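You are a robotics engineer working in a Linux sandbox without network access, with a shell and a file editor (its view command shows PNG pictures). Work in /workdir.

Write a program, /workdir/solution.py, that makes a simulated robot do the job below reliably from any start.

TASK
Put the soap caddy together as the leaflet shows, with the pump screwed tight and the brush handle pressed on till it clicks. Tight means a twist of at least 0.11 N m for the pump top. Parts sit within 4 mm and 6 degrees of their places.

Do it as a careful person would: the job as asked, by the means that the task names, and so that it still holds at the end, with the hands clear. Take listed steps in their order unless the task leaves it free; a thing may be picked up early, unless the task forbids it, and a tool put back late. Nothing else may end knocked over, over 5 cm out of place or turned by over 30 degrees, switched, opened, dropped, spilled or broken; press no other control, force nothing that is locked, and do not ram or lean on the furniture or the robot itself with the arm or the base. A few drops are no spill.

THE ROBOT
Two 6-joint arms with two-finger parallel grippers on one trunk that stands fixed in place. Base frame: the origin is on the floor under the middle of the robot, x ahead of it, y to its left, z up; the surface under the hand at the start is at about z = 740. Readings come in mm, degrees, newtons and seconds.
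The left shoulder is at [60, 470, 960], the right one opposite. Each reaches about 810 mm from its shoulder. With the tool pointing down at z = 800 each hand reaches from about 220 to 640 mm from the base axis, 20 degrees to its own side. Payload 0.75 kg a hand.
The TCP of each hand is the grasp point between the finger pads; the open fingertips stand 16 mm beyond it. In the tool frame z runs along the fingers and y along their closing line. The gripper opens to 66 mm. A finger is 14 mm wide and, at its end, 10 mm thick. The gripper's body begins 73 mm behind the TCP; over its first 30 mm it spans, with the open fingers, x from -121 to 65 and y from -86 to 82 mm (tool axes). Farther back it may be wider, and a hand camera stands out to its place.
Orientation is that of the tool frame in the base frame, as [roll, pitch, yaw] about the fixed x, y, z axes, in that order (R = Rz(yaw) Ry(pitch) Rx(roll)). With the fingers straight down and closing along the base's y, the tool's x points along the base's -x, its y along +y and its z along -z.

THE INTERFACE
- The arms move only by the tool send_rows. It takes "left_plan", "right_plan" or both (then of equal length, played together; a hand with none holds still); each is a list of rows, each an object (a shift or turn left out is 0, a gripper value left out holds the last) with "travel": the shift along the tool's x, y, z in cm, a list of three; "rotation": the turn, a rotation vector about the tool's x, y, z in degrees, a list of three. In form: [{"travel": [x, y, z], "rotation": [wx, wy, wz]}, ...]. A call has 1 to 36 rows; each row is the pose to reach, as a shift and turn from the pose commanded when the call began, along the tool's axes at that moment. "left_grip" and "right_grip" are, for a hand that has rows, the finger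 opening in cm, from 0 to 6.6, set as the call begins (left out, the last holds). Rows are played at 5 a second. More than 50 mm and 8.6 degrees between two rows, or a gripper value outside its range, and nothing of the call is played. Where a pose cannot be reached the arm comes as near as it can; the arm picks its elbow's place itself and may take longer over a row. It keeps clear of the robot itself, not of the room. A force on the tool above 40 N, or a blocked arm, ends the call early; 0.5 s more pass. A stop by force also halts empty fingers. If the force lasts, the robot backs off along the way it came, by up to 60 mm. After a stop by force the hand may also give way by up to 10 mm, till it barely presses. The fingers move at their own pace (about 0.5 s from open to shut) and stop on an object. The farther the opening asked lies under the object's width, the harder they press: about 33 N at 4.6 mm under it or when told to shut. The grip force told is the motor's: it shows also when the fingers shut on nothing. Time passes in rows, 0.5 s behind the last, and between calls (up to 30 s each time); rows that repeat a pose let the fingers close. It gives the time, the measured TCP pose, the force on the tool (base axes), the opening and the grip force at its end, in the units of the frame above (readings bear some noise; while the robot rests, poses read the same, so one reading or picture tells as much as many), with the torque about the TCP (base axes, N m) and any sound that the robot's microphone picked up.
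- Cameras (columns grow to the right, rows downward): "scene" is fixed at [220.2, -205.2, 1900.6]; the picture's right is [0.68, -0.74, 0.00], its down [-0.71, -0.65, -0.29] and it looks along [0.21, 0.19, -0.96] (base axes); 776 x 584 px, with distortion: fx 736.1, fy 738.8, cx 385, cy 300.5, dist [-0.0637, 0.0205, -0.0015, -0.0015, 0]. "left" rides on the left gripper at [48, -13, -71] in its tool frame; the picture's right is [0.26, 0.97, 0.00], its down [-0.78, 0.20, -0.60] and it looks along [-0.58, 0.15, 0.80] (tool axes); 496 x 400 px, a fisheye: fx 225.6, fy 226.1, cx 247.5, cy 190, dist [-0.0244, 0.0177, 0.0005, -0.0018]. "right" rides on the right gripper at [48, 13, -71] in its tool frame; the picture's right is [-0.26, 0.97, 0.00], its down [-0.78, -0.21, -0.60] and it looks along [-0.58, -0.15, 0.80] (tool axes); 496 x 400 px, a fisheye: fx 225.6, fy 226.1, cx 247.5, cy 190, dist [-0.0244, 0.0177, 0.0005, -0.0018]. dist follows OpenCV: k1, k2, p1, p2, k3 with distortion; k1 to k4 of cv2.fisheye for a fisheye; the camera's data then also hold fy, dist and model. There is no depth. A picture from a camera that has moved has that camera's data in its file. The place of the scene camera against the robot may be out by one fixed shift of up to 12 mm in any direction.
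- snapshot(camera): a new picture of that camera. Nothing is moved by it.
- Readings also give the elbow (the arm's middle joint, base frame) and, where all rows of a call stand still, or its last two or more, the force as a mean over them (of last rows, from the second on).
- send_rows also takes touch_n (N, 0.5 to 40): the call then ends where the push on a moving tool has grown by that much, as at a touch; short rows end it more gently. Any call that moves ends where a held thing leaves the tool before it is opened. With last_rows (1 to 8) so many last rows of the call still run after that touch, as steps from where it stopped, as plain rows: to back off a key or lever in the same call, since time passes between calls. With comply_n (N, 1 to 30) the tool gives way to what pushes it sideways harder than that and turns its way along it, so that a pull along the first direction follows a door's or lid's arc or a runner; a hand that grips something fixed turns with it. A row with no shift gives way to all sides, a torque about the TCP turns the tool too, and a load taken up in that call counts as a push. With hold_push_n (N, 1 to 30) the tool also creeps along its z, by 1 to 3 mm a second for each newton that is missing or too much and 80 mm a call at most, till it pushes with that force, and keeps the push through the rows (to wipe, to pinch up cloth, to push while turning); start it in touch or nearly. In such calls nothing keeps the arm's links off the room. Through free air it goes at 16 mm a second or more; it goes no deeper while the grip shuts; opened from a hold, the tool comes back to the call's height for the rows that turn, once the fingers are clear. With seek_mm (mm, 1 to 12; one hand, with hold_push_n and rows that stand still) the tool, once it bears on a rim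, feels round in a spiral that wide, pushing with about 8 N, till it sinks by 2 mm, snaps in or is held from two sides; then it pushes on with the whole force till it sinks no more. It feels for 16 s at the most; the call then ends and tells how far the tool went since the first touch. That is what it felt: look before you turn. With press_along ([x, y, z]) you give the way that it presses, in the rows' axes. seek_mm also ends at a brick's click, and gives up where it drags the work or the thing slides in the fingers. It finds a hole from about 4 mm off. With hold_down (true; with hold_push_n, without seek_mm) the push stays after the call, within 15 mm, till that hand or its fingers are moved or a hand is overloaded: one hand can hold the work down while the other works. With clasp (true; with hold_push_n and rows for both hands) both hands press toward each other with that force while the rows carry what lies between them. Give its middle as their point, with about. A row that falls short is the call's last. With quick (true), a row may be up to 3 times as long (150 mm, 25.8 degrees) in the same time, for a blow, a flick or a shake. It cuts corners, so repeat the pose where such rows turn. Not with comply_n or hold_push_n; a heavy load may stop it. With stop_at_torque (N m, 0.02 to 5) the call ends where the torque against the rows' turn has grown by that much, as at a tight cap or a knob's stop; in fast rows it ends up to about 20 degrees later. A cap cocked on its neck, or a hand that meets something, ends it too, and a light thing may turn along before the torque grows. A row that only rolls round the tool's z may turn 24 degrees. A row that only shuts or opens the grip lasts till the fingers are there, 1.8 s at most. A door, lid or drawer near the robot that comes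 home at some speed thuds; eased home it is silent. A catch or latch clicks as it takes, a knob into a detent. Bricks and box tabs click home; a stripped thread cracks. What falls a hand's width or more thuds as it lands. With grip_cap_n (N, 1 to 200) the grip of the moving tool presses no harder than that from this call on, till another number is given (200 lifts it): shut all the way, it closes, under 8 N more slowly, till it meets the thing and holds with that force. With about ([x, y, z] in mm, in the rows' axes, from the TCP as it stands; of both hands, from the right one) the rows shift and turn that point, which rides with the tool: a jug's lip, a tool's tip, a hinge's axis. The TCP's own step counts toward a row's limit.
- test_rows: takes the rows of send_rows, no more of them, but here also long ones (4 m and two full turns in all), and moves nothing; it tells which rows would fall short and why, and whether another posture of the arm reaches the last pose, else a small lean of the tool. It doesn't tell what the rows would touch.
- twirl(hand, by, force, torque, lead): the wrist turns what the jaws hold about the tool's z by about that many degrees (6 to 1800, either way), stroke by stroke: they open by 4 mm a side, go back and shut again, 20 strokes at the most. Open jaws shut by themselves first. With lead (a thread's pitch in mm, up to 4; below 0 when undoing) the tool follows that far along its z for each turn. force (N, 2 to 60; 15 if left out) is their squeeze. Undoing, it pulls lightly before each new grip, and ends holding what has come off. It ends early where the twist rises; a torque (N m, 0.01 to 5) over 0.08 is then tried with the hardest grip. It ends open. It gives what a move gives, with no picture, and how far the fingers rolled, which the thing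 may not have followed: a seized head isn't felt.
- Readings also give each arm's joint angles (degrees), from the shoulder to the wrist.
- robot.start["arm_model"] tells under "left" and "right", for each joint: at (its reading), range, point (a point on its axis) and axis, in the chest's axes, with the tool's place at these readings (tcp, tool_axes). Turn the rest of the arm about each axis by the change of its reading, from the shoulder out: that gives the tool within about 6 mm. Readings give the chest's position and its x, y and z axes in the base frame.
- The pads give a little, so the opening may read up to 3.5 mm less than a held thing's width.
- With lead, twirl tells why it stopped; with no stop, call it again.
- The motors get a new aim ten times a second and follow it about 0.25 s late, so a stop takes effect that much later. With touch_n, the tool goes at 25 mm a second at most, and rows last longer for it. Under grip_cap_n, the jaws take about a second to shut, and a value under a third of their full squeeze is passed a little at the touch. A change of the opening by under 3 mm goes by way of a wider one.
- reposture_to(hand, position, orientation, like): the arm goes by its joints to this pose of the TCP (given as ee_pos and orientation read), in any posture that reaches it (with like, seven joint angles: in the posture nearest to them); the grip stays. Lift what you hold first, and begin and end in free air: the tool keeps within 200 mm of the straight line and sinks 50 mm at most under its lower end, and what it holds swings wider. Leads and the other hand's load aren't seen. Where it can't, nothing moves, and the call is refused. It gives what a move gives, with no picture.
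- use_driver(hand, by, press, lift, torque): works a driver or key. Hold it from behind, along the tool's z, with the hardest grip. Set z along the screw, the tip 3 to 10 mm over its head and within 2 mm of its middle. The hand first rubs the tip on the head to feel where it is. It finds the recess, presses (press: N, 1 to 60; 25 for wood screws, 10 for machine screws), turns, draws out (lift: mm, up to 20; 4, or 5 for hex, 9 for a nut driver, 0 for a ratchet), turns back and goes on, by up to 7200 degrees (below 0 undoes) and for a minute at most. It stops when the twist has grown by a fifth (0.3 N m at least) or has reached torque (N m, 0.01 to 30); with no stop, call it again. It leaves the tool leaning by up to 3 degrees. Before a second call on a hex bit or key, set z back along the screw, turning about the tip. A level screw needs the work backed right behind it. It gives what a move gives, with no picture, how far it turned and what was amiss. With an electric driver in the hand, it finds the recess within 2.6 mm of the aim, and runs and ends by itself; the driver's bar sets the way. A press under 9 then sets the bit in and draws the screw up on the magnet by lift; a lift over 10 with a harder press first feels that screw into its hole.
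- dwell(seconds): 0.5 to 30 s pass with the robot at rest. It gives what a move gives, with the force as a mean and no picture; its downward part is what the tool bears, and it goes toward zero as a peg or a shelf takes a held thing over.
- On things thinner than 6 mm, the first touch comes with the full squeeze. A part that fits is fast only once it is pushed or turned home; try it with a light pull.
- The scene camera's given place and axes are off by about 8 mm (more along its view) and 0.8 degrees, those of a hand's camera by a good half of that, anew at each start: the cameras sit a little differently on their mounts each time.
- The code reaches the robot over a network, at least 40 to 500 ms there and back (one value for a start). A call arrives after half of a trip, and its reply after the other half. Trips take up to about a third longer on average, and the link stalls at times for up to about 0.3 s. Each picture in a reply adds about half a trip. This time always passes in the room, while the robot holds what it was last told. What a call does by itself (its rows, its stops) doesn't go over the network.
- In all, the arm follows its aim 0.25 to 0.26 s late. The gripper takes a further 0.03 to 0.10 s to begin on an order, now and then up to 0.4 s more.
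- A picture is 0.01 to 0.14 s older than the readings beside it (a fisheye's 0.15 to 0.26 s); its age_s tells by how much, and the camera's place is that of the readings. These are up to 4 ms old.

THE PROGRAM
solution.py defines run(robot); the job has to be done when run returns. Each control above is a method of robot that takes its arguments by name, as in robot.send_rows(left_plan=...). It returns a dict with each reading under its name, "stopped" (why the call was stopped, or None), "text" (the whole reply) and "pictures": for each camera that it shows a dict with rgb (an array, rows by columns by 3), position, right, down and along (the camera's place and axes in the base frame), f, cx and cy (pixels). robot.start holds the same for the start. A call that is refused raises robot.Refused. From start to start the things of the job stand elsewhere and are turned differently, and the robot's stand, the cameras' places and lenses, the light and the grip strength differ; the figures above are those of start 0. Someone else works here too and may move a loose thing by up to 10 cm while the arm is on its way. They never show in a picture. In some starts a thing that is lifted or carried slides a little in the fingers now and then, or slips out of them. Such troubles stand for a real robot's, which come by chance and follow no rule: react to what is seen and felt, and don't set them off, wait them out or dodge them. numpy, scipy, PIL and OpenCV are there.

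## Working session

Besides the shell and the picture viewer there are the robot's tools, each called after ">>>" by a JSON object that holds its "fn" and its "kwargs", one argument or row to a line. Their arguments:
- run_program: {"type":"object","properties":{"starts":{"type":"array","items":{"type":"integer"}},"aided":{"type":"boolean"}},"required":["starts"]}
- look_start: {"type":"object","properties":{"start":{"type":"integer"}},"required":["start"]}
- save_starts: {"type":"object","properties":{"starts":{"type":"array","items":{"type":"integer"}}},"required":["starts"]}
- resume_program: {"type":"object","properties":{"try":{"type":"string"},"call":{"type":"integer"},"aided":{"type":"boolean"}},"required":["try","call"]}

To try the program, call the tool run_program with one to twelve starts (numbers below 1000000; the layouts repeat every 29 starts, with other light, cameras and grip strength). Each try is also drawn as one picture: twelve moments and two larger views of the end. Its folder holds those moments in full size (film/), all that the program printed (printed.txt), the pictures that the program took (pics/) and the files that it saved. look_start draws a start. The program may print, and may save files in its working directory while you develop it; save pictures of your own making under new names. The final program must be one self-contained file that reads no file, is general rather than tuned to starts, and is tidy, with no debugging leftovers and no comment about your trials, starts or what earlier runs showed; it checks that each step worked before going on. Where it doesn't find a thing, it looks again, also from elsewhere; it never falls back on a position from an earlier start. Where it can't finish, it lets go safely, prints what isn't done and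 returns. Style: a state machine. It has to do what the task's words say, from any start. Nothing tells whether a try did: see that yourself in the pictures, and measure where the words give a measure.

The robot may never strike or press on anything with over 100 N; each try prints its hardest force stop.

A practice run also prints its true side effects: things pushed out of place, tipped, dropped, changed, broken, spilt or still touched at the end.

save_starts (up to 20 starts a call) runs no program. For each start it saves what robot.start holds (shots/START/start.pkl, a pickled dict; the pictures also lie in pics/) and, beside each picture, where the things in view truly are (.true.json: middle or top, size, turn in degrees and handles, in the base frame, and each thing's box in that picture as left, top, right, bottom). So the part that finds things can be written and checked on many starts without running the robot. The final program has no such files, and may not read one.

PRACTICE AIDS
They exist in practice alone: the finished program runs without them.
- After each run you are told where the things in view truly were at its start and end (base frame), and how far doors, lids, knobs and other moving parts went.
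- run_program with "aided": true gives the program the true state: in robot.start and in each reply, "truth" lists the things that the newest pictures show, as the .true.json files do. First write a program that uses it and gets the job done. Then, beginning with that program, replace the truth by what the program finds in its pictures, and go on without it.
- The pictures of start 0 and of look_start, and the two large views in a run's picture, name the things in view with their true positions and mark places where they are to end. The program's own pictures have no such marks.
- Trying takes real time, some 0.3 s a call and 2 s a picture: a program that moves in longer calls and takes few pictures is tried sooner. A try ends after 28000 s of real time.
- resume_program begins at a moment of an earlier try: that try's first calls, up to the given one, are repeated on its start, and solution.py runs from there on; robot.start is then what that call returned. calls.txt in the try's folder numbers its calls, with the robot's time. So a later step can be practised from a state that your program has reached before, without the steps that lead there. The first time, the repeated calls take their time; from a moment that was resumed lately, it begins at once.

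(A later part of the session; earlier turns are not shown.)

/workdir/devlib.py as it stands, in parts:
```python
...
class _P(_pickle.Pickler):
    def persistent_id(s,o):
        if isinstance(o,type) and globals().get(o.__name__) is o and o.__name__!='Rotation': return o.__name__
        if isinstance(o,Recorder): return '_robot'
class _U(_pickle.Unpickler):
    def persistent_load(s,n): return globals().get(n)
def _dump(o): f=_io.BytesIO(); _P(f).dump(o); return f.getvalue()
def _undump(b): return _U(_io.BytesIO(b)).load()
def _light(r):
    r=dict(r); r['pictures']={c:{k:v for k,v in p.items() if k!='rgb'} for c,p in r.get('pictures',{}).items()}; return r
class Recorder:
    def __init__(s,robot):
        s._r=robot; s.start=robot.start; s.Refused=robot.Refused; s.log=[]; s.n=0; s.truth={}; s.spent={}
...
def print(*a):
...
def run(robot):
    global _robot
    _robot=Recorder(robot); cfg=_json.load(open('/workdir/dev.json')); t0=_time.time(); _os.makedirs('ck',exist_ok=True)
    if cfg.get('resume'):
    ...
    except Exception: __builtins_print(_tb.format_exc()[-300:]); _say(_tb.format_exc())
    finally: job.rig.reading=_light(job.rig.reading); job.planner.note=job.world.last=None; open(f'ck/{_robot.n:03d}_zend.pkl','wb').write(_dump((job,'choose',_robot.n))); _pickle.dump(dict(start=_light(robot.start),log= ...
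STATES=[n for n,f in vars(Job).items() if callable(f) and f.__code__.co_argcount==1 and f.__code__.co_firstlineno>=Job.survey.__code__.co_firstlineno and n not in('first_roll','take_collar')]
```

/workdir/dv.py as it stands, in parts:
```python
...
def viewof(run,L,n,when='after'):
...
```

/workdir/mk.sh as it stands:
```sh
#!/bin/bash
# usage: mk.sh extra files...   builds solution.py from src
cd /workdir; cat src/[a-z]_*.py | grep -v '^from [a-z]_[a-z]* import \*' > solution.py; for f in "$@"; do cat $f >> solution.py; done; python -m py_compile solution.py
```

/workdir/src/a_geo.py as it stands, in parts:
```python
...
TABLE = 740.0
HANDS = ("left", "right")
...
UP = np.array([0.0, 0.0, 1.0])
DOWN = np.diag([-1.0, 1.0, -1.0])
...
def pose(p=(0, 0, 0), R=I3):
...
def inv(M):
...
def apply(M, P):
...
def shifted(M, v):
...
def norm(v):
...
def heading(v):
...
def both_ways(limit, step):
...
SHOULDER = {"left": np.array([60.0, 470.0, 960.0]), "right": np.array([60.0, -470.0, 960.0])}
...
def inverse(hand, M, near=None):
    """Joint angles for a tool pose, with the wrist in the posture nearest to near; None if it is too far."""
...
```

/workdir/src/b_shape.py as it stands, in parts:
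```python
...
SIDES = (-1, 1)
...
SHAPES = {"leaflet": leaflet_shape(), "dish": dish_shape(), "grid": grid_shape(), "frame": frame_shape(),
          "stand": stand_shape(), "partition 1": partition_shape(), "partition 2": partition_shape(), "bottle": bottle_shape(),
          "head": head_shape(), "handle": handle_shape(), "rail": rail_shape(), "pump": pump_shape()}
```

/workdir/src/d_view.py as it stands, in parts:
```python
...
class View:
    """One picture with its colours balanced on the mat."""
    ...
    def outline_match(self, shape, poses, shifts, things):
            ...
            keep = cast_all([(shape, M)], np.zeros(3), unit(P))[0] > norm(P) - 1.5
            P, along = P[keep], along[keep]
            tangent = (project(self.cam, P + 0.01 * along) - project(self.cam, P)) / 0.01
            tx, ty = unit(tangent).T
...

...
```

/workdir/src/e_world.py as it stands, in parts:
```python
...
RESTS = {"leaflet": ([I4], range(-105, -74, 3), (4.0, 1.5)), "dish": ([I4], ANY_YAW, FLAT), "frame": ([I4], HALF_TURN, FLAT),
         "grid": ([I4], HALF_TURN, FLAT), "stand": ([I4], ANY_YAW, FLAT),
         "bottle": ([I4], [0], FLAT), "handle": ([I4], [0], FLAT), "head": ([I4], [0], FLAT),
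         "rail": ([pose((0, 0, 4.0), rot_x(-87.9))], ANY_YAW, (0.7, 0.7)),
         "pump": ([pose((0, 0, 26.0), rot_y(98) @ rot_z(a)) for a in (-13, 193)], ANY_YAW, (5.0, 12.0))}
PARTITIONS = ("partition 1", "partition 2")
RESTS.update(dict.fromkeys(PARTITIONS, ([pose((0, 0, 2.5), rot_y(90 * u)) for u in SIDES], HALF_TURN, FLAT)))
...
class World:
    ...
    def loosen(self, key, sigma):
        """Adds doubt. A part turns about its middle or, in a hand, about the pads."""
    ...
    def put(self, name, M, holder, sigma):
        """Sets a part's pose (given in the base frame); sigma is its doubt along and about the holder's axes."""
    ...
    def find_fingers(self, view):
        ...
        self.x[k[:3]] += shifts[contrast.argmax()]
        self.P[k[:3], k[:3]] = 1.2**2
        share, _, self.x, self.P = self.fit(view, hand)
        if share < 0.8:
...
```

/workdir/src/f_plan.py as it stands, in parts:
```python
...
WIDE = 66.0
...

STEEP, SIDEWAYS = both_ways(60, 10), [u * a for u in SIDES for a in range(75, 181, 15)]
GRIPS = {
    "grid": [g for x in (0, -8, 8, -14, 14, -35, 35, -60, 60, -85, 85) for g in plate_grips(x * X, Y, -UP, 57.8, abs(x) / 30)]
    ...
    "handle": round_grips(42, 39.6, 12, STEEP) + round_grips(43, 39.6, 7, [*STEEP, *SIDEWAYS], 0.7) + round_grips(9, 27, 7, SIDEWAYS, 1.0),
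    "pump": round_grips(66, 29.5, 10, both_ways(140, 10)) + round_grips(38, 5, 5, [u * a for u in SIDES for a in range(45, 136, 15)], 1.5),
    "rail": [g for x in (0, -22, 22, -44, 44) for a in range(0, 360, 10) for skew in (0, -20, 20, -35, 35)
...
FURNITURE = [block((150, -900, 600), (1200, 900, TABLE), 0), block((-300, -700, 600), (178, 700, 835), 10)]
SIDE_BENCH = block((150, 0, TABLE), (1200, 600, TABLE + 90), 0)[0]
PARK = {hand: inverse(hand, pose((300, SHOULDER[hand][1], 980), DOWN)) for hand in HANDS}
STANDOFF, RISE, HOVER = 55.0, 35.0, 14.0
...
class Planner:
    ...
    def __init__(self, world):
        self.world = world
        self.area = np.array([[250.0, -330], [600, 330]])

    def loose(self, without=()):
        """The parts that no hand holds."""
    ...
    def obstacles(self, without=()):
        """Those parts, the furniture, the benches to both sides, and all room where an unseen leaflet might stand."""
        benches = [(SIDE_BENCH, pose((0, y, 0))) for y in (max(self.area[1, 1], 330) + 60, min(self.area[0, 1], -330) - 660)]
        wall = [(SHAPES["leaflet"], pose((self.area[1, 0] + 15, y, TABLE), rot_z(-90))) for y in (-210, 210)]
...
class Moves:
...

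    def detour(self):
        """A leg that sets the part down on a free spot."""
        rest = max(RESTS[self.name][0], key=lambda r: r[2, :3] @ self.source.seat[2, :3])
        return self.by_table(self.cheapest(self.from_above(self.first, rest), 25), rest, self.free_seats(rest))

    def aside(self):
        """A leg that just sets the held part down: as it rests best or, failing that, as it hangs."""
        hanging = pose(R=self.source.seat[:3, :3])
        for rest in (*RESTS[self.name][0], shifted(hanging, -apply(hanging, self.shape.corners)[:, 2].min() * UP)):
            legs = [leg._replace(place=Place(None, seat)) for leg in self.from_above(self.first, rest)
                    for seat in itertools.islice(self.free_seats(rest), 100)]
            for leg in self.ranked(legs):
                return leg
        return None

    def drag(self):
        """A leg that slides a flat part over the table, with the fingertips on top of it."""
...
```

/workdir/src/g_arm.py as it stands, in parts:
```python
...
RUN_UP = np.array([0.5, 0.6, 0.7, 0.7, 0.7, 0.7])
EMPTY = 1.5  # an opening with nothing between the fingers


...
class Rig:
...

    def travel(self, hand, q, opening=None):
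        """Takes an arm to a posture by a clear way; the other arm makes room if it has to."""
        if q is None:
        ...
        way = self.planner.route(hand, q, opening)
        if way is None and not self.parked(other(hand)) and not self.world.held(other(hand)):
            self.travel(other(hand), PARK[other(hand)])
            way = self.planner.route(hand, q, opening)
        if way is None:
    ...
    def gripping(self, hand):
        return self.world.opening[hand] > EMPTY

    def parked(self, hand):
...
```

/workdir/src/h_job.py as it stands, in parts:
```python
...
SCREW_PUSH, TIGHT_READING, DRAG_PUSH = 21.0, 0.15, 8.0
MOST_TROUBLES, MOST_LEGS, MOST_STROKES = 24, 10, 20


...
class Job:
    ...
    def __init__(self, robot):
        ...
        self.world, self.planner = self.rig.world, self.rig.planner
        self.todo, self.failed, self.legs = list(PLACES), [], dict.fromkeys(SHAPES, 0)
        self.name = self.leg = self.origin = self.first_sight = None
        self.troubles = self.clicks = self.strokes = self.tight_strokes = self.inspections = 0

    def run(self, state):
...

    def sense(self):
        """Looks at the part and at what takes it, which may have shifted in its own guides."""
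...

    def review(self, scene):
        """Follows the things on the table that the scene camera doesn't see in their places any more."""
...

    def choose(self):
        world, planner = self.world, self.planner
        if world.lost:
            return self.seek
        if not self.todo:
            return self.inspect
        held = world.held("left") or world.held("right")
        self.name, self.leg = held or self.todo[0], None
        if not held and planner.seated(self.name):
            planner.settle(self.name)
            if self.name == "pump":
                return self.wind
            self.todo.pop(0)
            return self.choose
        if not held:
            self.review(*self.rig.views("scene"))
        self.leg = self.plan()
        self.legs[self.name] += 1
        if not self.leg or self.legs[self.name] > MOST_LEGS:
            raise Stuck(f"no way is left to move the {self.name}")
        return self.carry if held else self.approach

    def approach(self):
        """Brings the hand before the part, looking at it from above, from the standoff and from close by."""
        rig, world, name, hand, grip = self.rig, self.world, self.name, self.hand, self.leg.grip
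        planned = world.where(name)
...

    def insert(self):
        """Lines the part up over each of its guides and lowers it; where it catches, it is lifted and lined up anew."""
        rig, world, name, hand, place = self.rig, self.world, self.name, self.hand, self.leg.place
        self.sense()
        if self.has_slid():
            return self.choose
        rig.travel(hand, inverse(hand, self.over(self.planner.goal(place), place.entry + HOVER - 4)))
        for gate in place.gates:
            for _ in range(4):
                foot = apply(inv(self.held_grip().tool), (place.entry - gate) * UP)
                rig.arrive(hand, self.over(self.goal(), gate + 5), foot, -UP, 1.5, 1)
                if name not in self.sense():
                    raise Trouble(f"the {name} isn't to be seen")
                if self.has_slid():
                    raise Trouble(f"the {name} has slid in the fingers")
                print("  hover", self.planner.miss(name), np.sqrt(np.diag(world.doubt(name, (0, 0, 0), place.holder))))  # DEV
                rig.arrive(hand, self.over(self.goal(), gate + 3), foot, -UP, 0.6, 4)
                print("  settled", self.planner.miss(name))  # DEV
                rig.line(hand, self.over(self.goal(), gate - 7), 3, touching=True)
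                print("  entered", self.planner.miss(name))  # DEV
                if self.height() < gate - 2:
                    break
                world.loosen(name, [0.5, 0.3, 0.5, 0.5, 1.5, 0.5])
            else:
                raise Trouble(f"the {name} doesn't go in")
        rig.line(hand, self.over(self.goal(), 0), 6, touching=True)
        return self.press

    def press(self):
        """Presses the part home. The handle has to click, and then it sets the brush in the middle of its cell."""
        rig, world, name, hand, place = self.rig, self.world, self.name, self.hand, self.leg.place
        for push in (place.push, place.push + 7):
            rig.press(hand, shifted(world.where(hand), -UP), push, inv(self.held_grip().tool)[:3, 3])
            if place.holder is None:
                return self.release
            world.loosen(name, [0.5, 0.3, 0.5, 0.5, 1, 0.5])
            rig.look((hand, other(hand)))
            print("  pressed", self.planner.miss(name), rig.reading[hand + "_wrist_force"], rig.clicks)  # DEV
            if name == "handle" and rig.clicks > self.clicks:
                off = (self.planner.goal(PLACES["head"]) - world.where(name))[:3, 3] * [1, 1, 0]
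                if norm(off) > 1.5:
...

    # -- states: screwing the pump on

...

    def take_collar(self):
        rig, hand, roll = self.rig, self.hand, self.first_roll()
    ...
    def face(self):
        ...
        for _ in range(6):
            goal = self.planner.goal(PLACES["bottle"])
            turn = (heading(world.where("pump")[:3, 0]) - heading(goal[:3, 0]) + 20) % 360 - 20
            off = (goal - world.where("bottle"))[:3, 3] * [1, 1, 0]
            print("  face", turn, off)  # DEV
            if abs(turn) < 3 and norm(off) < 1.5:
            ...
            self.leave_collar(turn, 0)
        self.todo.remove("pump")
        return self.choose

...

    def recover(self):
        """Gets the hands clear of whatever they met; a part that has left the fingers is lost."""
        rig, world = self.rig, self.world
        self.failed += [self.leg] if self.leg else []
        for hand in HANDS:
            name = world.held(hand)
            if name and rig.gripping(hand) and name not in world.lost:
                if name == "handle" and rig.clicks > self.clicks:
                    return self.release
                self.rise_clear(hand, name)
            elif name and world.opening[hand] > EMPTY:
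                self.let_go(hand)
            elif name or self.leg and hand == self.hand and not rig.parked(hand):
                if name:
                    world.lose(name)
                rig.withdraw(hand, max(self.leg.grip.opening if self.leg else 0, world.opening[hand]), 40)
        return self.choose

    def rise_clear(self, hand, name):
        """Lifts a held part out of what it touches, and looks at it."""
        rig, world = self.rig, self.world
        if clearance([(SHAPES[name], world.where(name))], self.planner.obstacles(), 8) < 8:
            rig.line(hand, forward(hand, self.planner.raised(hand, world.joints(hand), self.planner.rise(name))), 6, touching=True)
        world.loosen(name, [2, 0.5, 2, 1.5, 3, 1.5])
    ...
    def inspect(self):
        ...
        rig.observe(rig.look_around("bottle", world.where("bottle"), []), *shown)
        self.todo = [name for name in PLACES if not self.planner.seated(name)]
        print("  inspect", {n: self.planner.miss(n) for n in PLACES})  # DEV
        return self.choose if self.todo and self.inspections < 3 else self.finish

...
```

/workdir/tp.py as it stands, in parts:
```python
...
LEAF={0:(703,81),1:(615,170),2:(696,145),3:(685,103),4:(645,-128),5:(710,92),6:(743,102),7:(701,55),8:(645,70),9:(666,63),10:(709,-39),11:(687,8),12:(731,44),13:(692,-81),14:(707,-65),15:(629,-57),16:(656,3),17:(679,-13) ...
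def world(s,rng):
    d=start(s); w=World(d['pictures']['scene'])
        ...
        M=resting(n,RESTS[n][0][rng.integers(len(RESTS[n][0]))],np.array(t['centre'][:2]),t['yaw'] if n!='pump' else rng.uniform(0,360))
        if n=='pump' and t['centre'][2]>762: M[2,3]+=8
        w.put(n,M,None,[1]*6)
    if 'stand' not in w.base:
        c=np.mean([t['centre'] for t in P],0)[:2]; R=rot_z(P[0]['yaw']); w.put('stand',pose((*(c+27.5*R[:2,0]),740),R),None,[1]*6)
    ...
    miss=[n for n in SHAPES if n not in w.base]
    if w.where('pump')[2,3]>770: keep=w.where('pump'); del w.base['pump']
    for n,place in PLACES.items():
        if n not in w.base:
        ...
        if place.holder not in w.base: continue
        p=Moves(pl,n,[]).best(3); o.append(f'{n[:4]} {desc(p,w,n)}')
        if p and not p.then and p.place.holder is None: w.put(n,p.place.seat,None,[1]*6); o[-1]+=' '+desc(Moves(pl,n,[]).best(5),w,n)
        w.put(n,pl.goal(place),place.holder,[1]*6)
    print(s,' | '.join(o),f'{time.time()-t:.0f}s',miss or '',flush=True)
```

```bash
cd /workdir; cp -r src src_v2; cat > ed.py <<'E'
def sub(f,a,b):
    f='/workdir/src/'+f+'.py' if '.' not in f else '/workdir/'+f; s=open(f).read(); assert s.count(a)==1,(f,s.count(a),a); open(f,'w').write(s.replace(a,b))
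def block(f,start,end,new):
    f='/workdir/src/'+f+'.py'; s=open(f).read(); assert s.count(start)==1,(f,s.count(start),start); i=s.index(start); j=s.index(end,i+len(start)); open(f,'w').write(s[:i]+new+s[j:])
E
python - <<'E'
from ed import *
sub('d_view','''            P, along = P[keep], along[keep]
            tangent = (project''','''            if not keep.any():
                scores.append(np.zeros(len(shifts)))
                continue
            P, along = P[keep], along[keep]
            tangent = (project''')
sub('e_world','''        self.P[k[:3], k[:3]] = 1.2**2
''','''        self.P[k[:3]] = self.P[:, k[:3]] = 0
        self.loosen((hand, "mount"), [1.2, 1.2, 1.2, 0, 0, 0])
''')
sub('f_plan','''round_grips(66, 29.5, 10, both_ways(140, 10)) + round_grips(38, 5, 5, [u * a for u in SIDES for a in range(45, 136, 15)], 1.5),''',
'''round_grips(66, 29.5, 10, both_ways(140, 10)) + round_grips(38, 5, 5, ASKEW, 1.5) + round_grips(14, 5, 5, ASKEW, 3.0),''')
sub('f_plan','''STEEP, SIDEWAYS = both_ways(60, 10), [u * a for u in SIDES for a in range(75, 181, 15)]
''','''STEEP = both_ways(60, 10)
SIDEWAYS, ASKEW = ([u * a for u in SIDES for a in leans] for leans in (range(75, 181, 15), range(45, 136, 15)))
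''')
sub('f_plan','''SIDE_BENCH = block((150, 0, TABLE), (1200, 600, TABLE + 90), 0)[0]
''','''SIDE_BENCH, BENCH_BERTHS = block((150, 0, 600), (1200, 600, TABLE), 0)[0], (90, 25)
''')
sub('f_plan','''        self.area = np.array([[250.0, -330], [600, 330]])
''','''        self.area = np.array([[250.0, -330], [600, 330]])
        self.bench_berth = BENCH_BERTHS[0]
''')
sub('f_plan','''pose((0, y, 0))) for y in (max(''','''pose((0, y, self.bench_berth))) for y in (max(''')
block('f_plan','    def detour(self):','    def drag(self):','''    def detour(self):
        """A leg that sets the part down on a free spot."""
        legs = [self.by_table(self.cheapest(self.from_above(self.first, rest), 25), rest, self.free_seats(rest)) for rest in RESTS[self.name][0]]
        return min(filter(None, legs), key=lambda leg: leg.cost, default=None)

    def aside(self):
        """A leg that just sets the held part down in easy reach: as it rests best or, failing that, as it hangs."""
        hanging, hand = pose(R=self.source.seat[:3, :3]), self.holder
        for rest in (*RESTS[self.name][0], shifted(hanging, -apply(hanging, self.shape.corners)[:, 2].min() * UP)):
            legs = [leg._replace(place=Place(None, seat), cost=norm(seat[:3, 3] - SHOULDER[hand]) / 50)
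                    for leg in self.from_above(self.first, rest) for seat in itertools.islice(self.free_seats(rest), 100)]
            for leg in self.ranked(legs):
                return leg
        return None

''')
sub('g_arm','''    def travel(self, hand, q, opening=None):
        """Takes an arm to a posture by a clear way; the other arm makes room if it has to."""''','''    def travel(self, hand, q, opening=None):
        """Takes an arm to a posture by a clear way; the other arm makes room if it has to and can."""''')
sub('g_arm','''        if way is None and not self.parked(other(hand)) and not self.world.held(other(hand)):
            self.travel(other(hand), PARK[other(hand)])
''','''        if way is None and not self.world.held(other(hand)) and self.planner.route(other(hand), PARK[other(hand)]):
            self.park(other(hand))
''')
sub('g_arm','''        return self.world.opening[hand] > EMPTY
''','''        return self.world.opening[hand] > EMPTY and self.reading[f"{hand}_grip_force"] > FIRM
''')
sub('g_arm','''EMPTY = 1.5  # an opening with nothing between the fingers
''','''EMPTY, FIRM = 1.5, 5.0  # fingers that hold something are wider apart and press harder than this
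''')

sub('h_job','''        self.todo, self.failed, self.legs = list(PLACES), [], dict.fromkeys(SHAPES, 0)
        self.name = self.leg = self.origin = self.first_sight = None
        self.troubles = self.clicks = self.strokes = self.tight_strokes = self.inspections = 0
''','''        self.todo, self.unfastened = list(PLACES), {"pump", "handle"}
        self.failed, self.legs = [], dict.fromkeys(SHAPES, 0)
        self.name = self.leg = self.origin = self.first_sight = None
        self.troubles = self.clicks = self.strokes = self.tight_strokes = self.inspections = 0
''')
block('h_job','    def sense(self):','    def review(','''    def sense(self, *names):
        """Looks at the part, and at what takes it if that is named."""
        return self.rig.look((self.hand, other(self.hand))[:2 if self.leg.place.holder else 1], *filter(None, names), self.name)

    def jolt(self):
        """Allows for what takes the part having shifted in its own guides."""
        holder = self.leg.place.holder
        if holder in PLACES and holder in self.world.base:
            self.world.loosen(holder, np.array([1, 1, 0.1, 0.3, 0.3, 0.3]) * PLACES[holder].play / 4)

    def lower(self, top, bottom):
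        """Lowers the part step by step, and stops if it lags behind."""
        for height in np.linspace(top, bottom, 1 + int(np.ceil((top - bottom) / STEP)))[1:]:
            self.rig.line(self.hand, self.over(self.goal(), height), 4, touching=True)
            print("  lowered", round(height, 1), self.planner.miss(self.name))  # DEV
            if self.height() > max(height + MOST_LAG, 4):
                raise Trouble(f"the {self.name} catches")

    def take_stock(self):
        """Lists the steps that aren't done, as far as is known."""
        seated = [name for name in PLACES if self.world.root(name) not in HANDS and name in self.world.known() and self.planner.seated(name)]
        for name in seated:
            if self.world.holder[name] != PLACES[name].holder:
                self.planner.settle(name)
        self.todo = [name for name in PLACES if name not in seated or name in self.unfastened]

''')
block('h_job','    def choose(self):','    def approach(','''    def choose(self):
        world, planner = self.world, self.planner
        if world.lost:
            return self.seek
        self.take_stock()
        if not self.todo:
            return self.inspect
        held = world.held("left") or world.held("right")
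        self.name, self.leg = held or self.todo[0], None
        if self.name == "pump" and not held and planner.seated("pump"):
            return self.wind
        if self.name == "frame" and world.riders("frame"):
            raise Stuck("the frame has shifted with parts in it")
        if not held:
            self.review(*self.rig.views("scene"))
        for planner.bench_berth in BENCH_BERTHS:
            self.leg = self.plan()
            if self.leg:
                break
        self.legs[self.name] += 1
        if not self.leg or self.legs[self.name] > MOST_LEGS:
            raise Stuck(f"no way is left to move the {self.name}")
        return self.carry if held else self.approach

''')
block('h_job','    def insert(self):','    # -- states: screwing','''    def insert(self):
        """Lines the part up over each of its guides in turn and lowers it through them."""
        rig, name, hand, place = self.rig, self.name, self.hand, self.leg.place
        self.sense(place.holder)
        if self.has_slid():
            return self.choose
        rig.travel(hand, inverse(hand, self.over(self.planner.goal(place), place.entry + HOVER - 4)))
        for gate, below in zip(place.gates, (*(g + 5 for g in place.gates[1:]), 0)):
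            foot = apply(inv(self.held_grip().tool), (place.entry - gate) * UP)
            rig.arrive(hand, self.over(self.goal(), gate + 5), foot, -UP, 1.5, 1)
            if name not in self.sense():
                raise Trouble(f"the {name} isn't to be seen")
            if self.has_slid():
                raise Trouble(f"the {name} has slid in the fingers")
            print("  hover", self.planner.miss(name), np.sqrt(np.diag(self.world.doubt(name, (0, 0, 0), place.holder))))  # DEV
            rig.arrive(hand, self.over(self.goal(), gate + 3), foot, -UP, 0.6, 4)
            print("  settled", self.planner.miss(name))  # DEV
            self.lower(gate, max(gate - STEP, -4))
            if gate - STEP > below:
                self.lower(gate - STEP, below)
        if not place.gates:
            rig.line(hand, self.over(self.goal(), 0), 6, touching=True)
        return self.press

    def press(self):
        """Presses the part home; the handle has to click."""
        rig, world, name, hand, place = self.rig, self.world, self.name, self.hand, self.leg.place
        for push in (place.push, place.push + 7):
            rig.press(hand, shifted(world.where(hand), -UP), push, inv(self.held_grip().tool)[:3, 3])
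            if place.holder is None:
                return self.release
            if self.clicked():
                return self.centre
            world.loosen(name, [0.5, 0.3, 0.5, 0.5, 1, 0.5])
            rig.look((hand, other(hand)))
            print("  pressed", self.planner.miss(name), rig.reading[hand + "_wrist_force"], rig.clicks)  # DEV
            if name != "handle" and self.planner.seated(name):
                return self.release
        raise Trouble(f"the {name} doesn't go home")

    def centre(self):
        """Sets the brush, which is one piece now, in the middle of its cell."""
        rig, world, hand = self.rig, self.world, self.hand
        self.unfastened.discard("handle")
        world.loosen("handle", [0.7, 0.3, 0.7, 0.7, 1.5, 0.5])
        for tries in range(3):
            rig.relax(hand)
            rig.look((hand, other(hand)))
            brush = world.where("handle") @ inv(PLACES["handle"].seat)
            world.put("head", brush, "frame", [1, 1, 1, 1, 1, 1])
            off = (self.planner.goal(PLACES["head"]) - brush)[:3, 3] * [1, 1, 0]
            print("  centre", off, self.planner.miss("head"))  # DEV
            if norm(off) < 1.3 or tries == 2:
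                break
            end = shifted(world.where(hand), off)
            rig.arrive(hand, shifted(end, 2 * UP), FINGERTIP, -UP, 0.8)
            rig.line(hand, end, 3, touching=True)
        self.planner.settle("head")
        return self.release

    def release(self):
        self.rig.relax(self.hand)
        self.world.put(self.name, self.world.where(self.name), self.leg.place.holder, [1, 1, 0.7, 1, 1, 1])
        self.rig.withdraw(self.hand, self.leg.grip.opening)
        return self.check

    def check(self):
        """Looks how the part has come to rest."""
        self.jolt()
        self.sense()
        print("  placed", self.name, self.planner.miss(self.name))  # DEV
        if self.planner.seated(self.name):
            self.planner.settle(self.name)
        if self.name == "pump":
            self.tight_strokes = 0
        return self.choose

''')
sub('h_job','''    def sense(self, *names):''','''    def clicked(self):
        return self.name == "handle" and self.leg.place.holder and self.rig.clicks > self.clicks

    def sense(self, *names):''')
sub('h_job','''        self.todo.remove("pump")
''','''        self.unfastened.discard("pump")
''')
sub('h_job','''            goal = self.planner.goal(PLACES["bottle"])
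            turn = (heading(world.where("pump")[:3, 0]) - heading(goal[:3, 0]) + 20) % 360 - 20
            off = (goal - world.where("bottle"))[:3, 3] * [1, 1, 0]
''','''            turn, off = self.askew()
''')
sub('h_job','''    def take_collar(self):''','''    def askew(self):
        """The turn, in the way that tightens, and the shift that would set the bottle and its pump right."""
        goal = self.planner.goal(PLACES["bottle"])
        turn = (heading(self.world.where("pump")[:3, 0]) - heading(goal[:3, 0]) + 20) % 360 - 20
        return turn, (goal - self.world.where("bottle"))[:3, 3] * [1, 1, 0]

    def take_collar(self):''')
block('h_job','    def recover(self):','    def rise_clear(','''    def recover(self):
        """Gets the hands clear of whatever they met; a part that has left the fingers is lost."""
        rig, world = self.rig, self.world
        rig.take(rig.robot.dwell(seconds=1))
        if self.leg:
            self.failed.append(self.leg)
            self.jolt()
        for hand in HANDS:
            name = world.held(hand)
            if name and not rig.gripping(hand):
                world.lose(name)
                rig.withdraw(hand, self.leg.grip.opening if self.leg else WIDE, 40)
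            elif name in world.lost:
                self.let_go(hand)
            elif name and self.leg and self.clicked():
                return self.centre if "handle" in self.unfastened else self.release
            elif name:
                self.rise_clear(hand, name)
            elif self.leg and hand == self.hand and not rig.parked(hand):
                rig.withdraw(hand, max(self.leg.grip.opening, world.opening[hand]), 40)
        return self.choose

''')
sub('h_job','''        self.todo = [name for name in PLACES if not self.planner.seated(name)]
        print("  inspect", {n: self.planner.miss(n) for n in PLACES})  # DEV
''','''        turn, off = self.askew()
        if abs(turn) > 5 or norm(off) > 3.5:
            self.unfastened.add("pump")
        self.take_stock()
        print("  inspect", turn, off, {n: self.planner.miss(n) for n in PLACES})  # DEV
''')
sub('h_job','''MOST_TROUBLES, MOST_LEGS, MOST_STROKES = 24, 10, 20
''','''STEP, MOST_LAG = 14.0, 7.0
MOST_TROUBLES, MOST_LEGS, MOST_STROKES = 30, 12, 20
''')
sub('devlib.py',"n not in('first_roll','take_collar')","n not in('first_roll','take_collar','askew')")
sub('tp.py',"""        if n=='pump' and t['centre'][2]>762: M[2,3]+=8
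""","""        if n=='pump': M=shifted(PU[s][0],np.r_[(t['centre']-apply(PU[s][0],SHAPES[n].middle))[:2],0]); M=shifted(M,UP*(TABLE+(8 if t['centre'][2]>762 else 0)-apply(M,SHAPES[n].corners)[:,2].min()))
""")
sub('tp.py',"def world(s,rng):","PU={**pickle.load(open('pumps0.pkl','rb')),**pickle.load(open('pumps1.pkl','rb'))}\ndef world(s,rng):")
sub('tp.py',"""    if w.where('pump')[2,3]>770: keep=w.where('pump'); del w.base['pump']
""","""    if clearance([(SHAPES['grid'],shifted(w.where('grid'),10*UP))],[(SHAPES['pump'],w.where('pump'))],3)<3:
        p=Moves(pl,'pump',[]).detour(); o.append('first pump '+desc(p,w,'pump'))
        if p: w.put('pump',p.place.seat,None,[1]*6)
""")
sub('tp.py',"""        p=Moves(pl,n,[]).best(3); o.append(f'{n[:4]} {desc(p,w,n)}')
""","""        for pl.bench_berth in BENCH_BERTHS:
            p=Moves(pl,n,[]).best(3)
            if p: break
        o.append(f'{n[:4]} {desc(p,w,n)}'+'!'*(pl.bench_berth<50))
""")
sub('tp.py',"""        w.put(n,pl.goal(place),place.holder,[1]*6)
""","""        w.put(n,pl.goal(place),place.holder,[1]*6)
        if n=='pump': o.append('wind '+'/'.join(f'{strain(inverse(h,pose(apply(w.where(n),(76+47)*UP),DOWN))):.1f}' for h in HANDS))
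""")
sub('tp.py',"""    if 'stand' not in w.base:""","""    if 'stand' not in w.base:""")
E
./mk.sh devlib.py; export OMP_NUM_THREADS=1 OPENBLAS_NUM_THREADS=1; (python tp.py $(seq 0 2 28) > p0.txt 2>&1 & python tp.py $(seq 1 2 28) > p1.txt 2>&1; wait; sort -n p0.txt p1.txt)
```

```text
Still running in the background as job /tmp/bash_jobs.1000/9ee501b4319a (pid 8083).
```

```bash
cd /workdir; cat /tmp/bash_jobs.1000/9ee501b4319a/stdout /tmp/bash_jobs.1000/9ee501b4319a/stderr
```

```text
0 grid l3.5/24 | fram l0.6/0 | part r1.3/30 | part r0.5/10 | bott r0.9/20 | pump Tl6.8/35 l1.5/18 | wind 0.0/inf | head r2.2/0 | hand r1.6/30 | rail l4.5/8 53s 
1 first pump Tl2.6/9 | grid r2.1/16 | fram l0.6/0 | part r4.3/42 | part r1.2/30 | bott l1.1/30 | pump r1.3/18 | wind 0.0/inf | head r4.0/10 | hand r0.9/0 | rail l6.4/35 65s 
2 grid l1.5/8 | fram l0.6/0 | part NONE! | part r4.6/42 | bott l1.5/40 | pump Tr7.2/38 r1.5/18 | wind 0.0/inf | head r2.3/0 | hand l1.6/20 | rail l4.3/8 59s 
3 grid l5.8/24 | fram l0.6/0 | part r8.9/50 | part r1.5/30 | bott r1.7/40 | pump Tr7.2/31 r1.2/18 | wind 0.0/inf | head r2.2/0 | hand r0.9/0 | rail l4.5/8 44s 
4 first pump Tr2.3/29 | grid r1.3/8 | fram l0.7/16 | part r0.1/0 | part r0.1/0 | bott r0.3/0 | pump r1.5/18 | wind 0.3/0.0 | head r2.2/0 | hand r0.9/0 | rail Hl7.5/2 51s 
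5 grid Tr11.3/24 r2.1/16 | fram l0.6/0 | part r3.6/40 | part r0.6/20 | bott r1.0/30 | pump Tr13.6/45 r1.3/18 | wind 0.0/inf | head r2.2/0 | hand r0.9/0 | rail l4.5/8 70s 
6 first pump Tl1.9/14 | grid Dl13.0/30 l1.9/16 | fram l0.7/8 | part r4.1/42 | part r1.4/30 | bott l1.2/30 | pump l1.2/28 | wind 0.0/inf | head r3.2/5 | hand r5.2/50 | rail l4.4/8 58s 
7 grid l1.7/16 | fram l0.7/16 | part Hr9.4/60 | part r1.9/40 | bott l0.9/20 | pump r1.5/15 | wind 0.0/inf | head r2.2/0 | hand l1.6/30 | rail l4.5/8 23s 
8 grid l1.1/8 | fram l0.6/0 | part r4.1/42 | part r4.2/40 | bott l0.3/0 | pump l2.5/23 | wind 0.0/inf | head r3.3/10 | hand l0.9/0 | rail l6.3/35 52s 
9 grid l1.1/8 | fram l0.6/0 | part r4.1/30 | part r0.8/20 | bott r1.0/30 | pump r1.9/28 | wind 0.0/inf | head r2.2/0 | hand l1.1/10 | rail l6.4/35 46s 
10 first pump Tl3.6/27 | grid Hr12.1/32 | fram l0.6/8 | part r0.6/20 | part r0.3/10 | bott r0.5/10 | pump l1.5/3 | wind 0.0/2.3 | head r2.2/0 | hand r0.9/0 | rail l4.4/8 58s 
11 grid Dl12.0/30 l1.1/0 | fram l0.6/0 | part r4.1/42 | part r0.7/20 | bott r1.0/30 | pump Tl9.1/45 l1.8/8 | wind 0.0/inf | head r2.2/0 | hand r0.9/0 | rail l4.5/8 75s 
12 grid Hr11.6/24 | fram l0.7/16 | part r4.1/42 | part r1.0/30 | bott l1.1/30 | pump r1.8/22 | wind 0.0/inf | head r2.3/0 | hand r1.1/10 | rail l4.5/8 34s 
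13 grid r1.7/16 | fram l1.2/24 | part r0.3/10 | part r0.2/0 | bott r0.3/0 | pump Tr5.7/24 r1.3/18 | wind inf/0.0 | head r2.2/0 | hand r0.9/0 | rail Hl7.9/2 55s 
14 grid r2.3/24 | fram l0.8/24 | part r0.6/20 | part r0.3/10 | bott r0.3/0 | pump Tr5.1/14 r1.2/18 | wind inf/0.0 | head r2.2/0 | hand r0.9/0 | rail Hl8.2/2 63s 
15 grid l1.8/8 | fram l0.6/0 | part r0.2/0 | part r0.1/0 | bott r0.5/10 | pump Tr6.1/20 r1.2/18 | wind 0.0/inf | head r2.2/0 | hand r1.4/20 | rail l7.6/35 55s 
16 grid l3.4/24 | fram l0.6/0 | part r0.4/10 | part r0.3/10 | bott r0.9/20 | pump Tr4.6/1 r1.2/18 | wind 0.0/inf | head r2.2/0 | hand r0.9/0 | rail l4.6/8 58s 
17 first pump Tl2.0/24 | grid r2.3/16 | fram l0.6/0 | part r5.3/50 | part r2.3/40 | bott r0.9/20 | pump l1.3/18 | wind 0.0/inf | head r2.2/0 | hand r1.1/10 | rail l4.7/8 49s 
18 first pump Tr3.0/29 | grid r1.3/0 | fram l0.6/0 | part r0.6/20 | part r0.3/10 | bott r0.9/20 | pump l1.5/18 | wind 0.0/inf | head r2.2/0 | hand r0.9/0 | rail l4.3/8 35s 
19 first pump Tl2.0/10 | grid l1.3/8 | fram l0.6/8 | part Hr16.2/50 | part r2.8/50 | bott l0.9/20 | pump l1.3/28 | wind 0.0/inf | head r2.4/0 | hand r1.3/20 | rail l4.5/8 37s 
20 grid Dl13.6/30 l2.6/24 | fram l0.7/0 | part r3.1/50 | part r1.9/40 | bott r1.4/40 | pump r1.7/18 | wind 0.0/inf | head r2.2/0 | hand r1.0/0 | rail l4.6/8 52s 
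21 grid Hr11.2/32 | fram l8.0/33 | part r2.5/40 | part r1.2/30 | bott r0.5/10 | pump r1.6/20 | wind inf/2.7 | head r2.2/0 | hand r1.0/0 | rail Hl8.2/2 69s 
22 first pump Tr2.7/6 | grid l2.9/24 | fram l0.6/0 | part r0.3/10 | part r0.2/0 | bott r0.5/10 | pump r2.5/28 | wind 0.0/3.0 | head r2.2/0 | hand r0.9/0 | rail Hl8.0/2 52s 
23 grid r1.8/16 | fram l0.6/0 | part r0.3/10 | part r0.3/0 | bott r0.5/10 | pump Tr10.2/27 l1.5/18 | wind 0.0/1.7 | head r2.2/0 | hand r0.9/0 | rail Hl8.1/2 64s 
24 grid l1.1/0 | fram l0.6/0 | part r4.1/42 | part r0.9/20 | bott l1.1/30 | pump r1.8/24 | wind 0.0/inf | head r2.4/5 | hand r1.1/10 | rail l4.5/8 20s 
25 first pump Tl3.1/18 | grid l1.1/0 | fram l0.6/0 | part r3.5/40 | part r0.4/10 | bott r1.3/30 | pump l1.3/28 | wind 0.0/inf | head r2.2/0 | hand r0.9/0 | rail l5.1/8 53s 
26 first pump Tl2.5/11 | grid l1.5/8 | fram l0.6/0 | part l4.9/42 | part r0.9/20 | bott l1.1/30 | pump l1.7/18 | wind 0.0/inf | head r2.2/0 | hand r0.9/0 | rail l6.3/35 70s 
27 grid l2.8/24 | fram l5.5/18 | part r0.7/20 | part r0.3/10 | bott r0.8/20 | pump r1.5/22 | wind 0.0/inf | head r2.2/0 | hand r0.9/0 | rail l4.7/8 67s 
28 grid l6.1/32 | fram l0.6/0 | part Hr9.5/50 | part r1.2/30 | bott r1.2/30 | pump Hr12.3/34 | wind 0.0/inf | head r2.2/0 | hand r0.9/0 | rail l4.3/8 66s 
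```

```bash
cd /workdir; export OMP_NUM_THREADS=1 OPENBLAS_NUM_THREADS=1; cat > t.py <<'E'
from tp import *
for s in (2,19):
  rng,w,pl=setup(s)
  for n in ('grid','frame'): w.put(n,pl.goal(PLACES[n]),PLACES[n].holder,[1]*6)
  print(w.where('dish')[:3,3],w.where('stand')[:3,3],heading(w.where('stand')[:3,0]),pl.area)
  for k in range(2):
    m=Moves(pl,'partition 1',[])
    takes=m.cheapest(m.first,120); gives=m.cheapest(m.to_ends([l for l in m.all if l.grip.tool[2,2]<0.2]),120)
    print(w.where('partition 1')[:3,3],len(takes),len(gives))
    for l in takes[:12]: print('  take',l.hand,round(l.cost,1),l.grip.width,l.grip.tool[:3,2],l.grip.tool[:3,3])
    for h in HANDS: 
        for l in [l for l in gives if l.hand==h][:3]: print('  give',l.hand,round(l.cost,1),l.grip.width,l.grip.tool[:3,2],l.grip.tool[:3,3])
    print([desc(f(),w,'partition 1') for f in (m.direct,m.detour,m.handover,m.handover)])
    w.swap(*PARTITIONS)
E
python t.py
```

```text
[384.  84. 740.] [614.5  -66.65 740.  ] -108.0 [[ 290.61 -202.55]
 [ 707.26  442.66]]
[629.98 -19.01 748.  ] 7 128
  take left 4.1 5 [ 0.    0.87 -0.5 ] [  0.   -24.36  63.25]
  take left 4.7 5 [ 0.    0.87 -0.5 ] [  0.   -21.36  66.25]
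  take left 4.8 5 [ 0.    0.87 -0.5 ] [  0.   -21.36  56.25]
  take left 5.3 5 [ 0.    0.94 -0.34] [  0.   -21.99  64.91]
  take left 5.5 5 [ 0.    0.87 -0.5 ] [  0.   -21.36  74.25]
  take left 6.1 5 [ 0.    0.94 -0.34] [  0.   -21.99  72.91]
  take right 6.4 51 [-0.85  0.   -0.53] [14.61  0.   74.74]
  give left 0.1 5 [ 0.  0. -1.] [ 0.   0.  60.5]
  give left 0.1 5 [ 0.  0. -1.] [ 0.   0.  60.5]
  give left 0.1 5 [ 0.   -0.17 -0.98] [ 0.    1.48 60.37]
  give right 3.3 51 [-0.67  0.   -0.74] [12.62  0.   78.26]
  give right 3.3 51 [ 0.67  0.   -0.74] [-12.62   0.    78.26]
  give right 3.3 51 [-0.67  0.   -0.74] [12.62  0.   78.26]
['NONE', 'NONE', 'NONE', 'NONE']
[616.05 -61.9  748.  ] 28 128
  take right 2.2 51 [-0.77  0.   -0.64] [13.74  0.   47.61]
  take right 2.3 51 [-0.77  0.   -0.64] [13.74  0.   47.61]
  take right 2.3 51 [-0.67  0.   -0.74] [12.62  0.   49.26]
  take right 2.5 51 [-0.77  0.   -0.64] [13.74  0.   62.61]
  take right 2.5 51 [-0.67  0.   -0.74] [12.62  0.   64.26]
  take right 2.5 51 [-0.67  0.   -0.74] [12.62  0.   49.26]
  take right 2.5 51 [-0.77  0.   -0.64] [13.74  0.   62.61]
  take right 2.6 51 [-0.67  0.   -0.74] [12.62  0.   64.26]
  take right 2.7 51 [-0.67  0.   -0.74] [12.62  0.   78.26]
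  take right 2.7 51 [-0.85  0.   -0.53] [14.61  0.   45.74]
  take right 2.8 51 [-0.77  0.   -0.64] [13.74  0.   76.61]
  take right 2.9 51 [-0.85  0.   -0.53] [14.61  0.   60.74]
  give left 0.1 5 [ 0.  0. -1.] [ 0.   0.  60.5]
  give left 0.1 5 [ 0.  0. -1.] [ 0.   0.  60.5]
  give left 0.1 5 [ 0.   -0.17 -0.98] [ 0.    1.48 60.37]
  give right 3.3 51 [-0.67  0.   -0.74] [12.62  0.   78.26]
  give right 3.3 51 [ 0.67  0.   -0.74] [-12.62   0.    78.26]
  give right 3.3 51 [-0.67  0.   -0.74] [12.62  0.   78.26]
['r4.1/42', 'NONE', 'Hr9.1/50', 'Hr9.2/50']
[366.  96. 740.] [616. -79. 740.] -93.0 [[ 312.04 -209.56]
 [ 709.16  463.89]]
[618.62 -28.97 748.  ] 2 126
  take right 7.9 5 [ 0.    0.77 -0.64] [  0.   -20.51  75.46]
  take right 8.0 5 [ 0.    0.77 -0.64] [  0.   -20.51  75.46]
  give left 0.1 5 [ 0.  0. -1.] [ 0.   0.  60.5]
  give left 0.1 5 [ 0.  0. -1.] [ 0.   0.  60.5]
  give left 0.1 5 [ 0.   -0.17 -0.98] [ 0.    1.48 60.37]
  give right 3.3 51 [-0.67  0.   -0.74] [12.62  0.   78.26]
  give right 3.3 51 [ 0.67  0.   -0.74] [-12.62   0.    78.26]
  give right 3.3 51 [-0.67  0.   -0.74] [12.62  0.   78.26]
['NONE', 'NONE', 'Hr12.9/50', 'Hr13.4/50']
[616.26 -74.01 748.  ] 45 126
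  take right 1.4 5 [ 0.    0.77 -0.64] [ 0.   -6.51 57.46]
  take right 1.4 5 [ 0.    0.64 -0.77] [  0.   -19.46  58.51]
  take right 1.5 5 [ 0.    0.64 -0.77] [  0.   -19.46  58.51]
  take right 1.6 5 [ 0.    0.77 -0.64] [ 0.   -6.51 67.46]
  take right 1.6 5 [ 0.    0.71 -0.71] [  0.   -23.01  65.01]
  take right 1.7 5 [ 0.    0.77 -0.64] [ 0.   -6.51 67.46]
  take right 1.7 5 [ 0.    0.71 -0.71] [  0.   -23.01  65.01]
  take right 1.8 5 [ 0.    0.64 -0.77] [ 0.   -5.46 58.51]
  take right 1.9 5 [ 0.    0.64 -0.77] [ 0.   -5.46 58.51]
  take right 2.0 5 [ 0.    0.64 -0.77] [  0.   -19.46  68.51]
  take right 2.1 5 [ 0.    0.64 -0.77] [  0.   -19.46  68.51]
  take right 2.2 5 [ 0.    0.64 -0.77] [ 0.   -5.46 68.51]
  give left 0.1 5 [ 0.  0. -1.] [ 0.   0.  60.5]
  give left 0.1 5 [ 0.  0. -1.] [ 0.   0.  60.5]
  give left 0.1 5 [ 0.   -0.17 -0.98] [ 0.    1.48 60.37]
  give right 3.3 51 [-0.67  0.   -0.74] [12.62  0.   78.26]
  give right 3.3 51 [ 0.67  0.   -0.74] [-12.62   0.    78.26]
  give right 3.3 51 [-0.67  0.   -0.74] [12.62  0.   78.26]
['NONE', 'Tr14.9/58', 'Hr6.4/40', 'Hr6.2/40']
```

```bash
cd /workdir; export OMP_NUM_THREADS=1 OPENBLAS_NUM_THREADS=1; python - <<'E'
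from ed import *
sub('devlib.py',"_time.strftime('%X'))","_time.strftime('%X'),'MB',__import__('resource').getrusage(0).ru_maxrss//1024,'cpu',round(_time.process_time()))")
E
./mk.sh devlib.py; cat > t.py <<'E'
from dv import *
import resource
print(resource.getrusage(0).ru_maxrss//1024)
L=load('031_start22')['log']; print(resource.getrusage(0).ru_maxrss//1024)
w,v=viewof('031_start22',L,2+1 if 0 else [e['n'] for e in L if 'after' in e and e['k']['camera']!='scene'][5]); del L
w.look(v); print(resource.getrusage(0).ru_maxrss//1024)
w.hunt([v],'pump',*WORKSPACE,5); print(resource.getrusage(0).ru_maxrss//1024)
E
python t.py; free -m; du -sh runs/031_start22
```

```text
85
136
206
245
               total        used        free      shared  buff/cache   available
Mem:            3987         382        3496          13         332        3604
Swap:              0           0           0
4.2G	runs/031_start22
```

```bash
cd /workdir; df -h . | tail -1; du -sh runs/031_start22/* ; python - <<'E'
from ed import *
sub('devlib.py',"""        if isinstance(o,Recorder): return '_robot'
""","""        if isinstance(o,Recorder): return '_robot'
        if isinstance(o,View): return 'view:'+_keep(o)
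""")
sub('devlib.py',"""    def persistent_load(s,n): return globals().get(n)
""","""    def persistent_load(s,n):
        if n.startswith('view:'): v=View.__new__(View); v.__dict__=_undump(open(n[5:],'rb').read()); return v
        return globals().get(n)
def _keep(v):
    if not hasattr(v,'file'): v.file=_os.path.abspath('first_view.pkl'); open(v.file,'wb').write(_dump(v.__dict__))
    return v.file
""")
sub('dv.py',"""    def persistent_load(s,n): return globals().get(n)
""","""    def persistent_load(s,n):
        if n.startswith('view:'): v=View.__new__(View); v.__dict__=_U(open(n[5:],'rb')).load(); return v
        return globals().get(n)
""")
E
./mk.sh devlib.py; for d in runs/030* runs/031*; do ls $d/ck/*.pkl | grep -v -E '(press|finish|zend)' | xargs rm; done; df -h . | tail -1
```

```text
/dev/vda        252G   38G   44G  46% /
12K	runs/031_start22/calls.txt
4.1G	runs/031_start22/ck
2.9M	runs/031_start22/film
1.4M	runs/031_start22/film.png
40M	runs/031_start22/log.pkl
49M	runs/031_start22/pics
4.0K	runs/031_start22/printed.txt
132K	runs/031_start22/solution.py
36K	runs/031_start22/trace.txt
/dev/vda        252G  6.2G   75G   8% /
```

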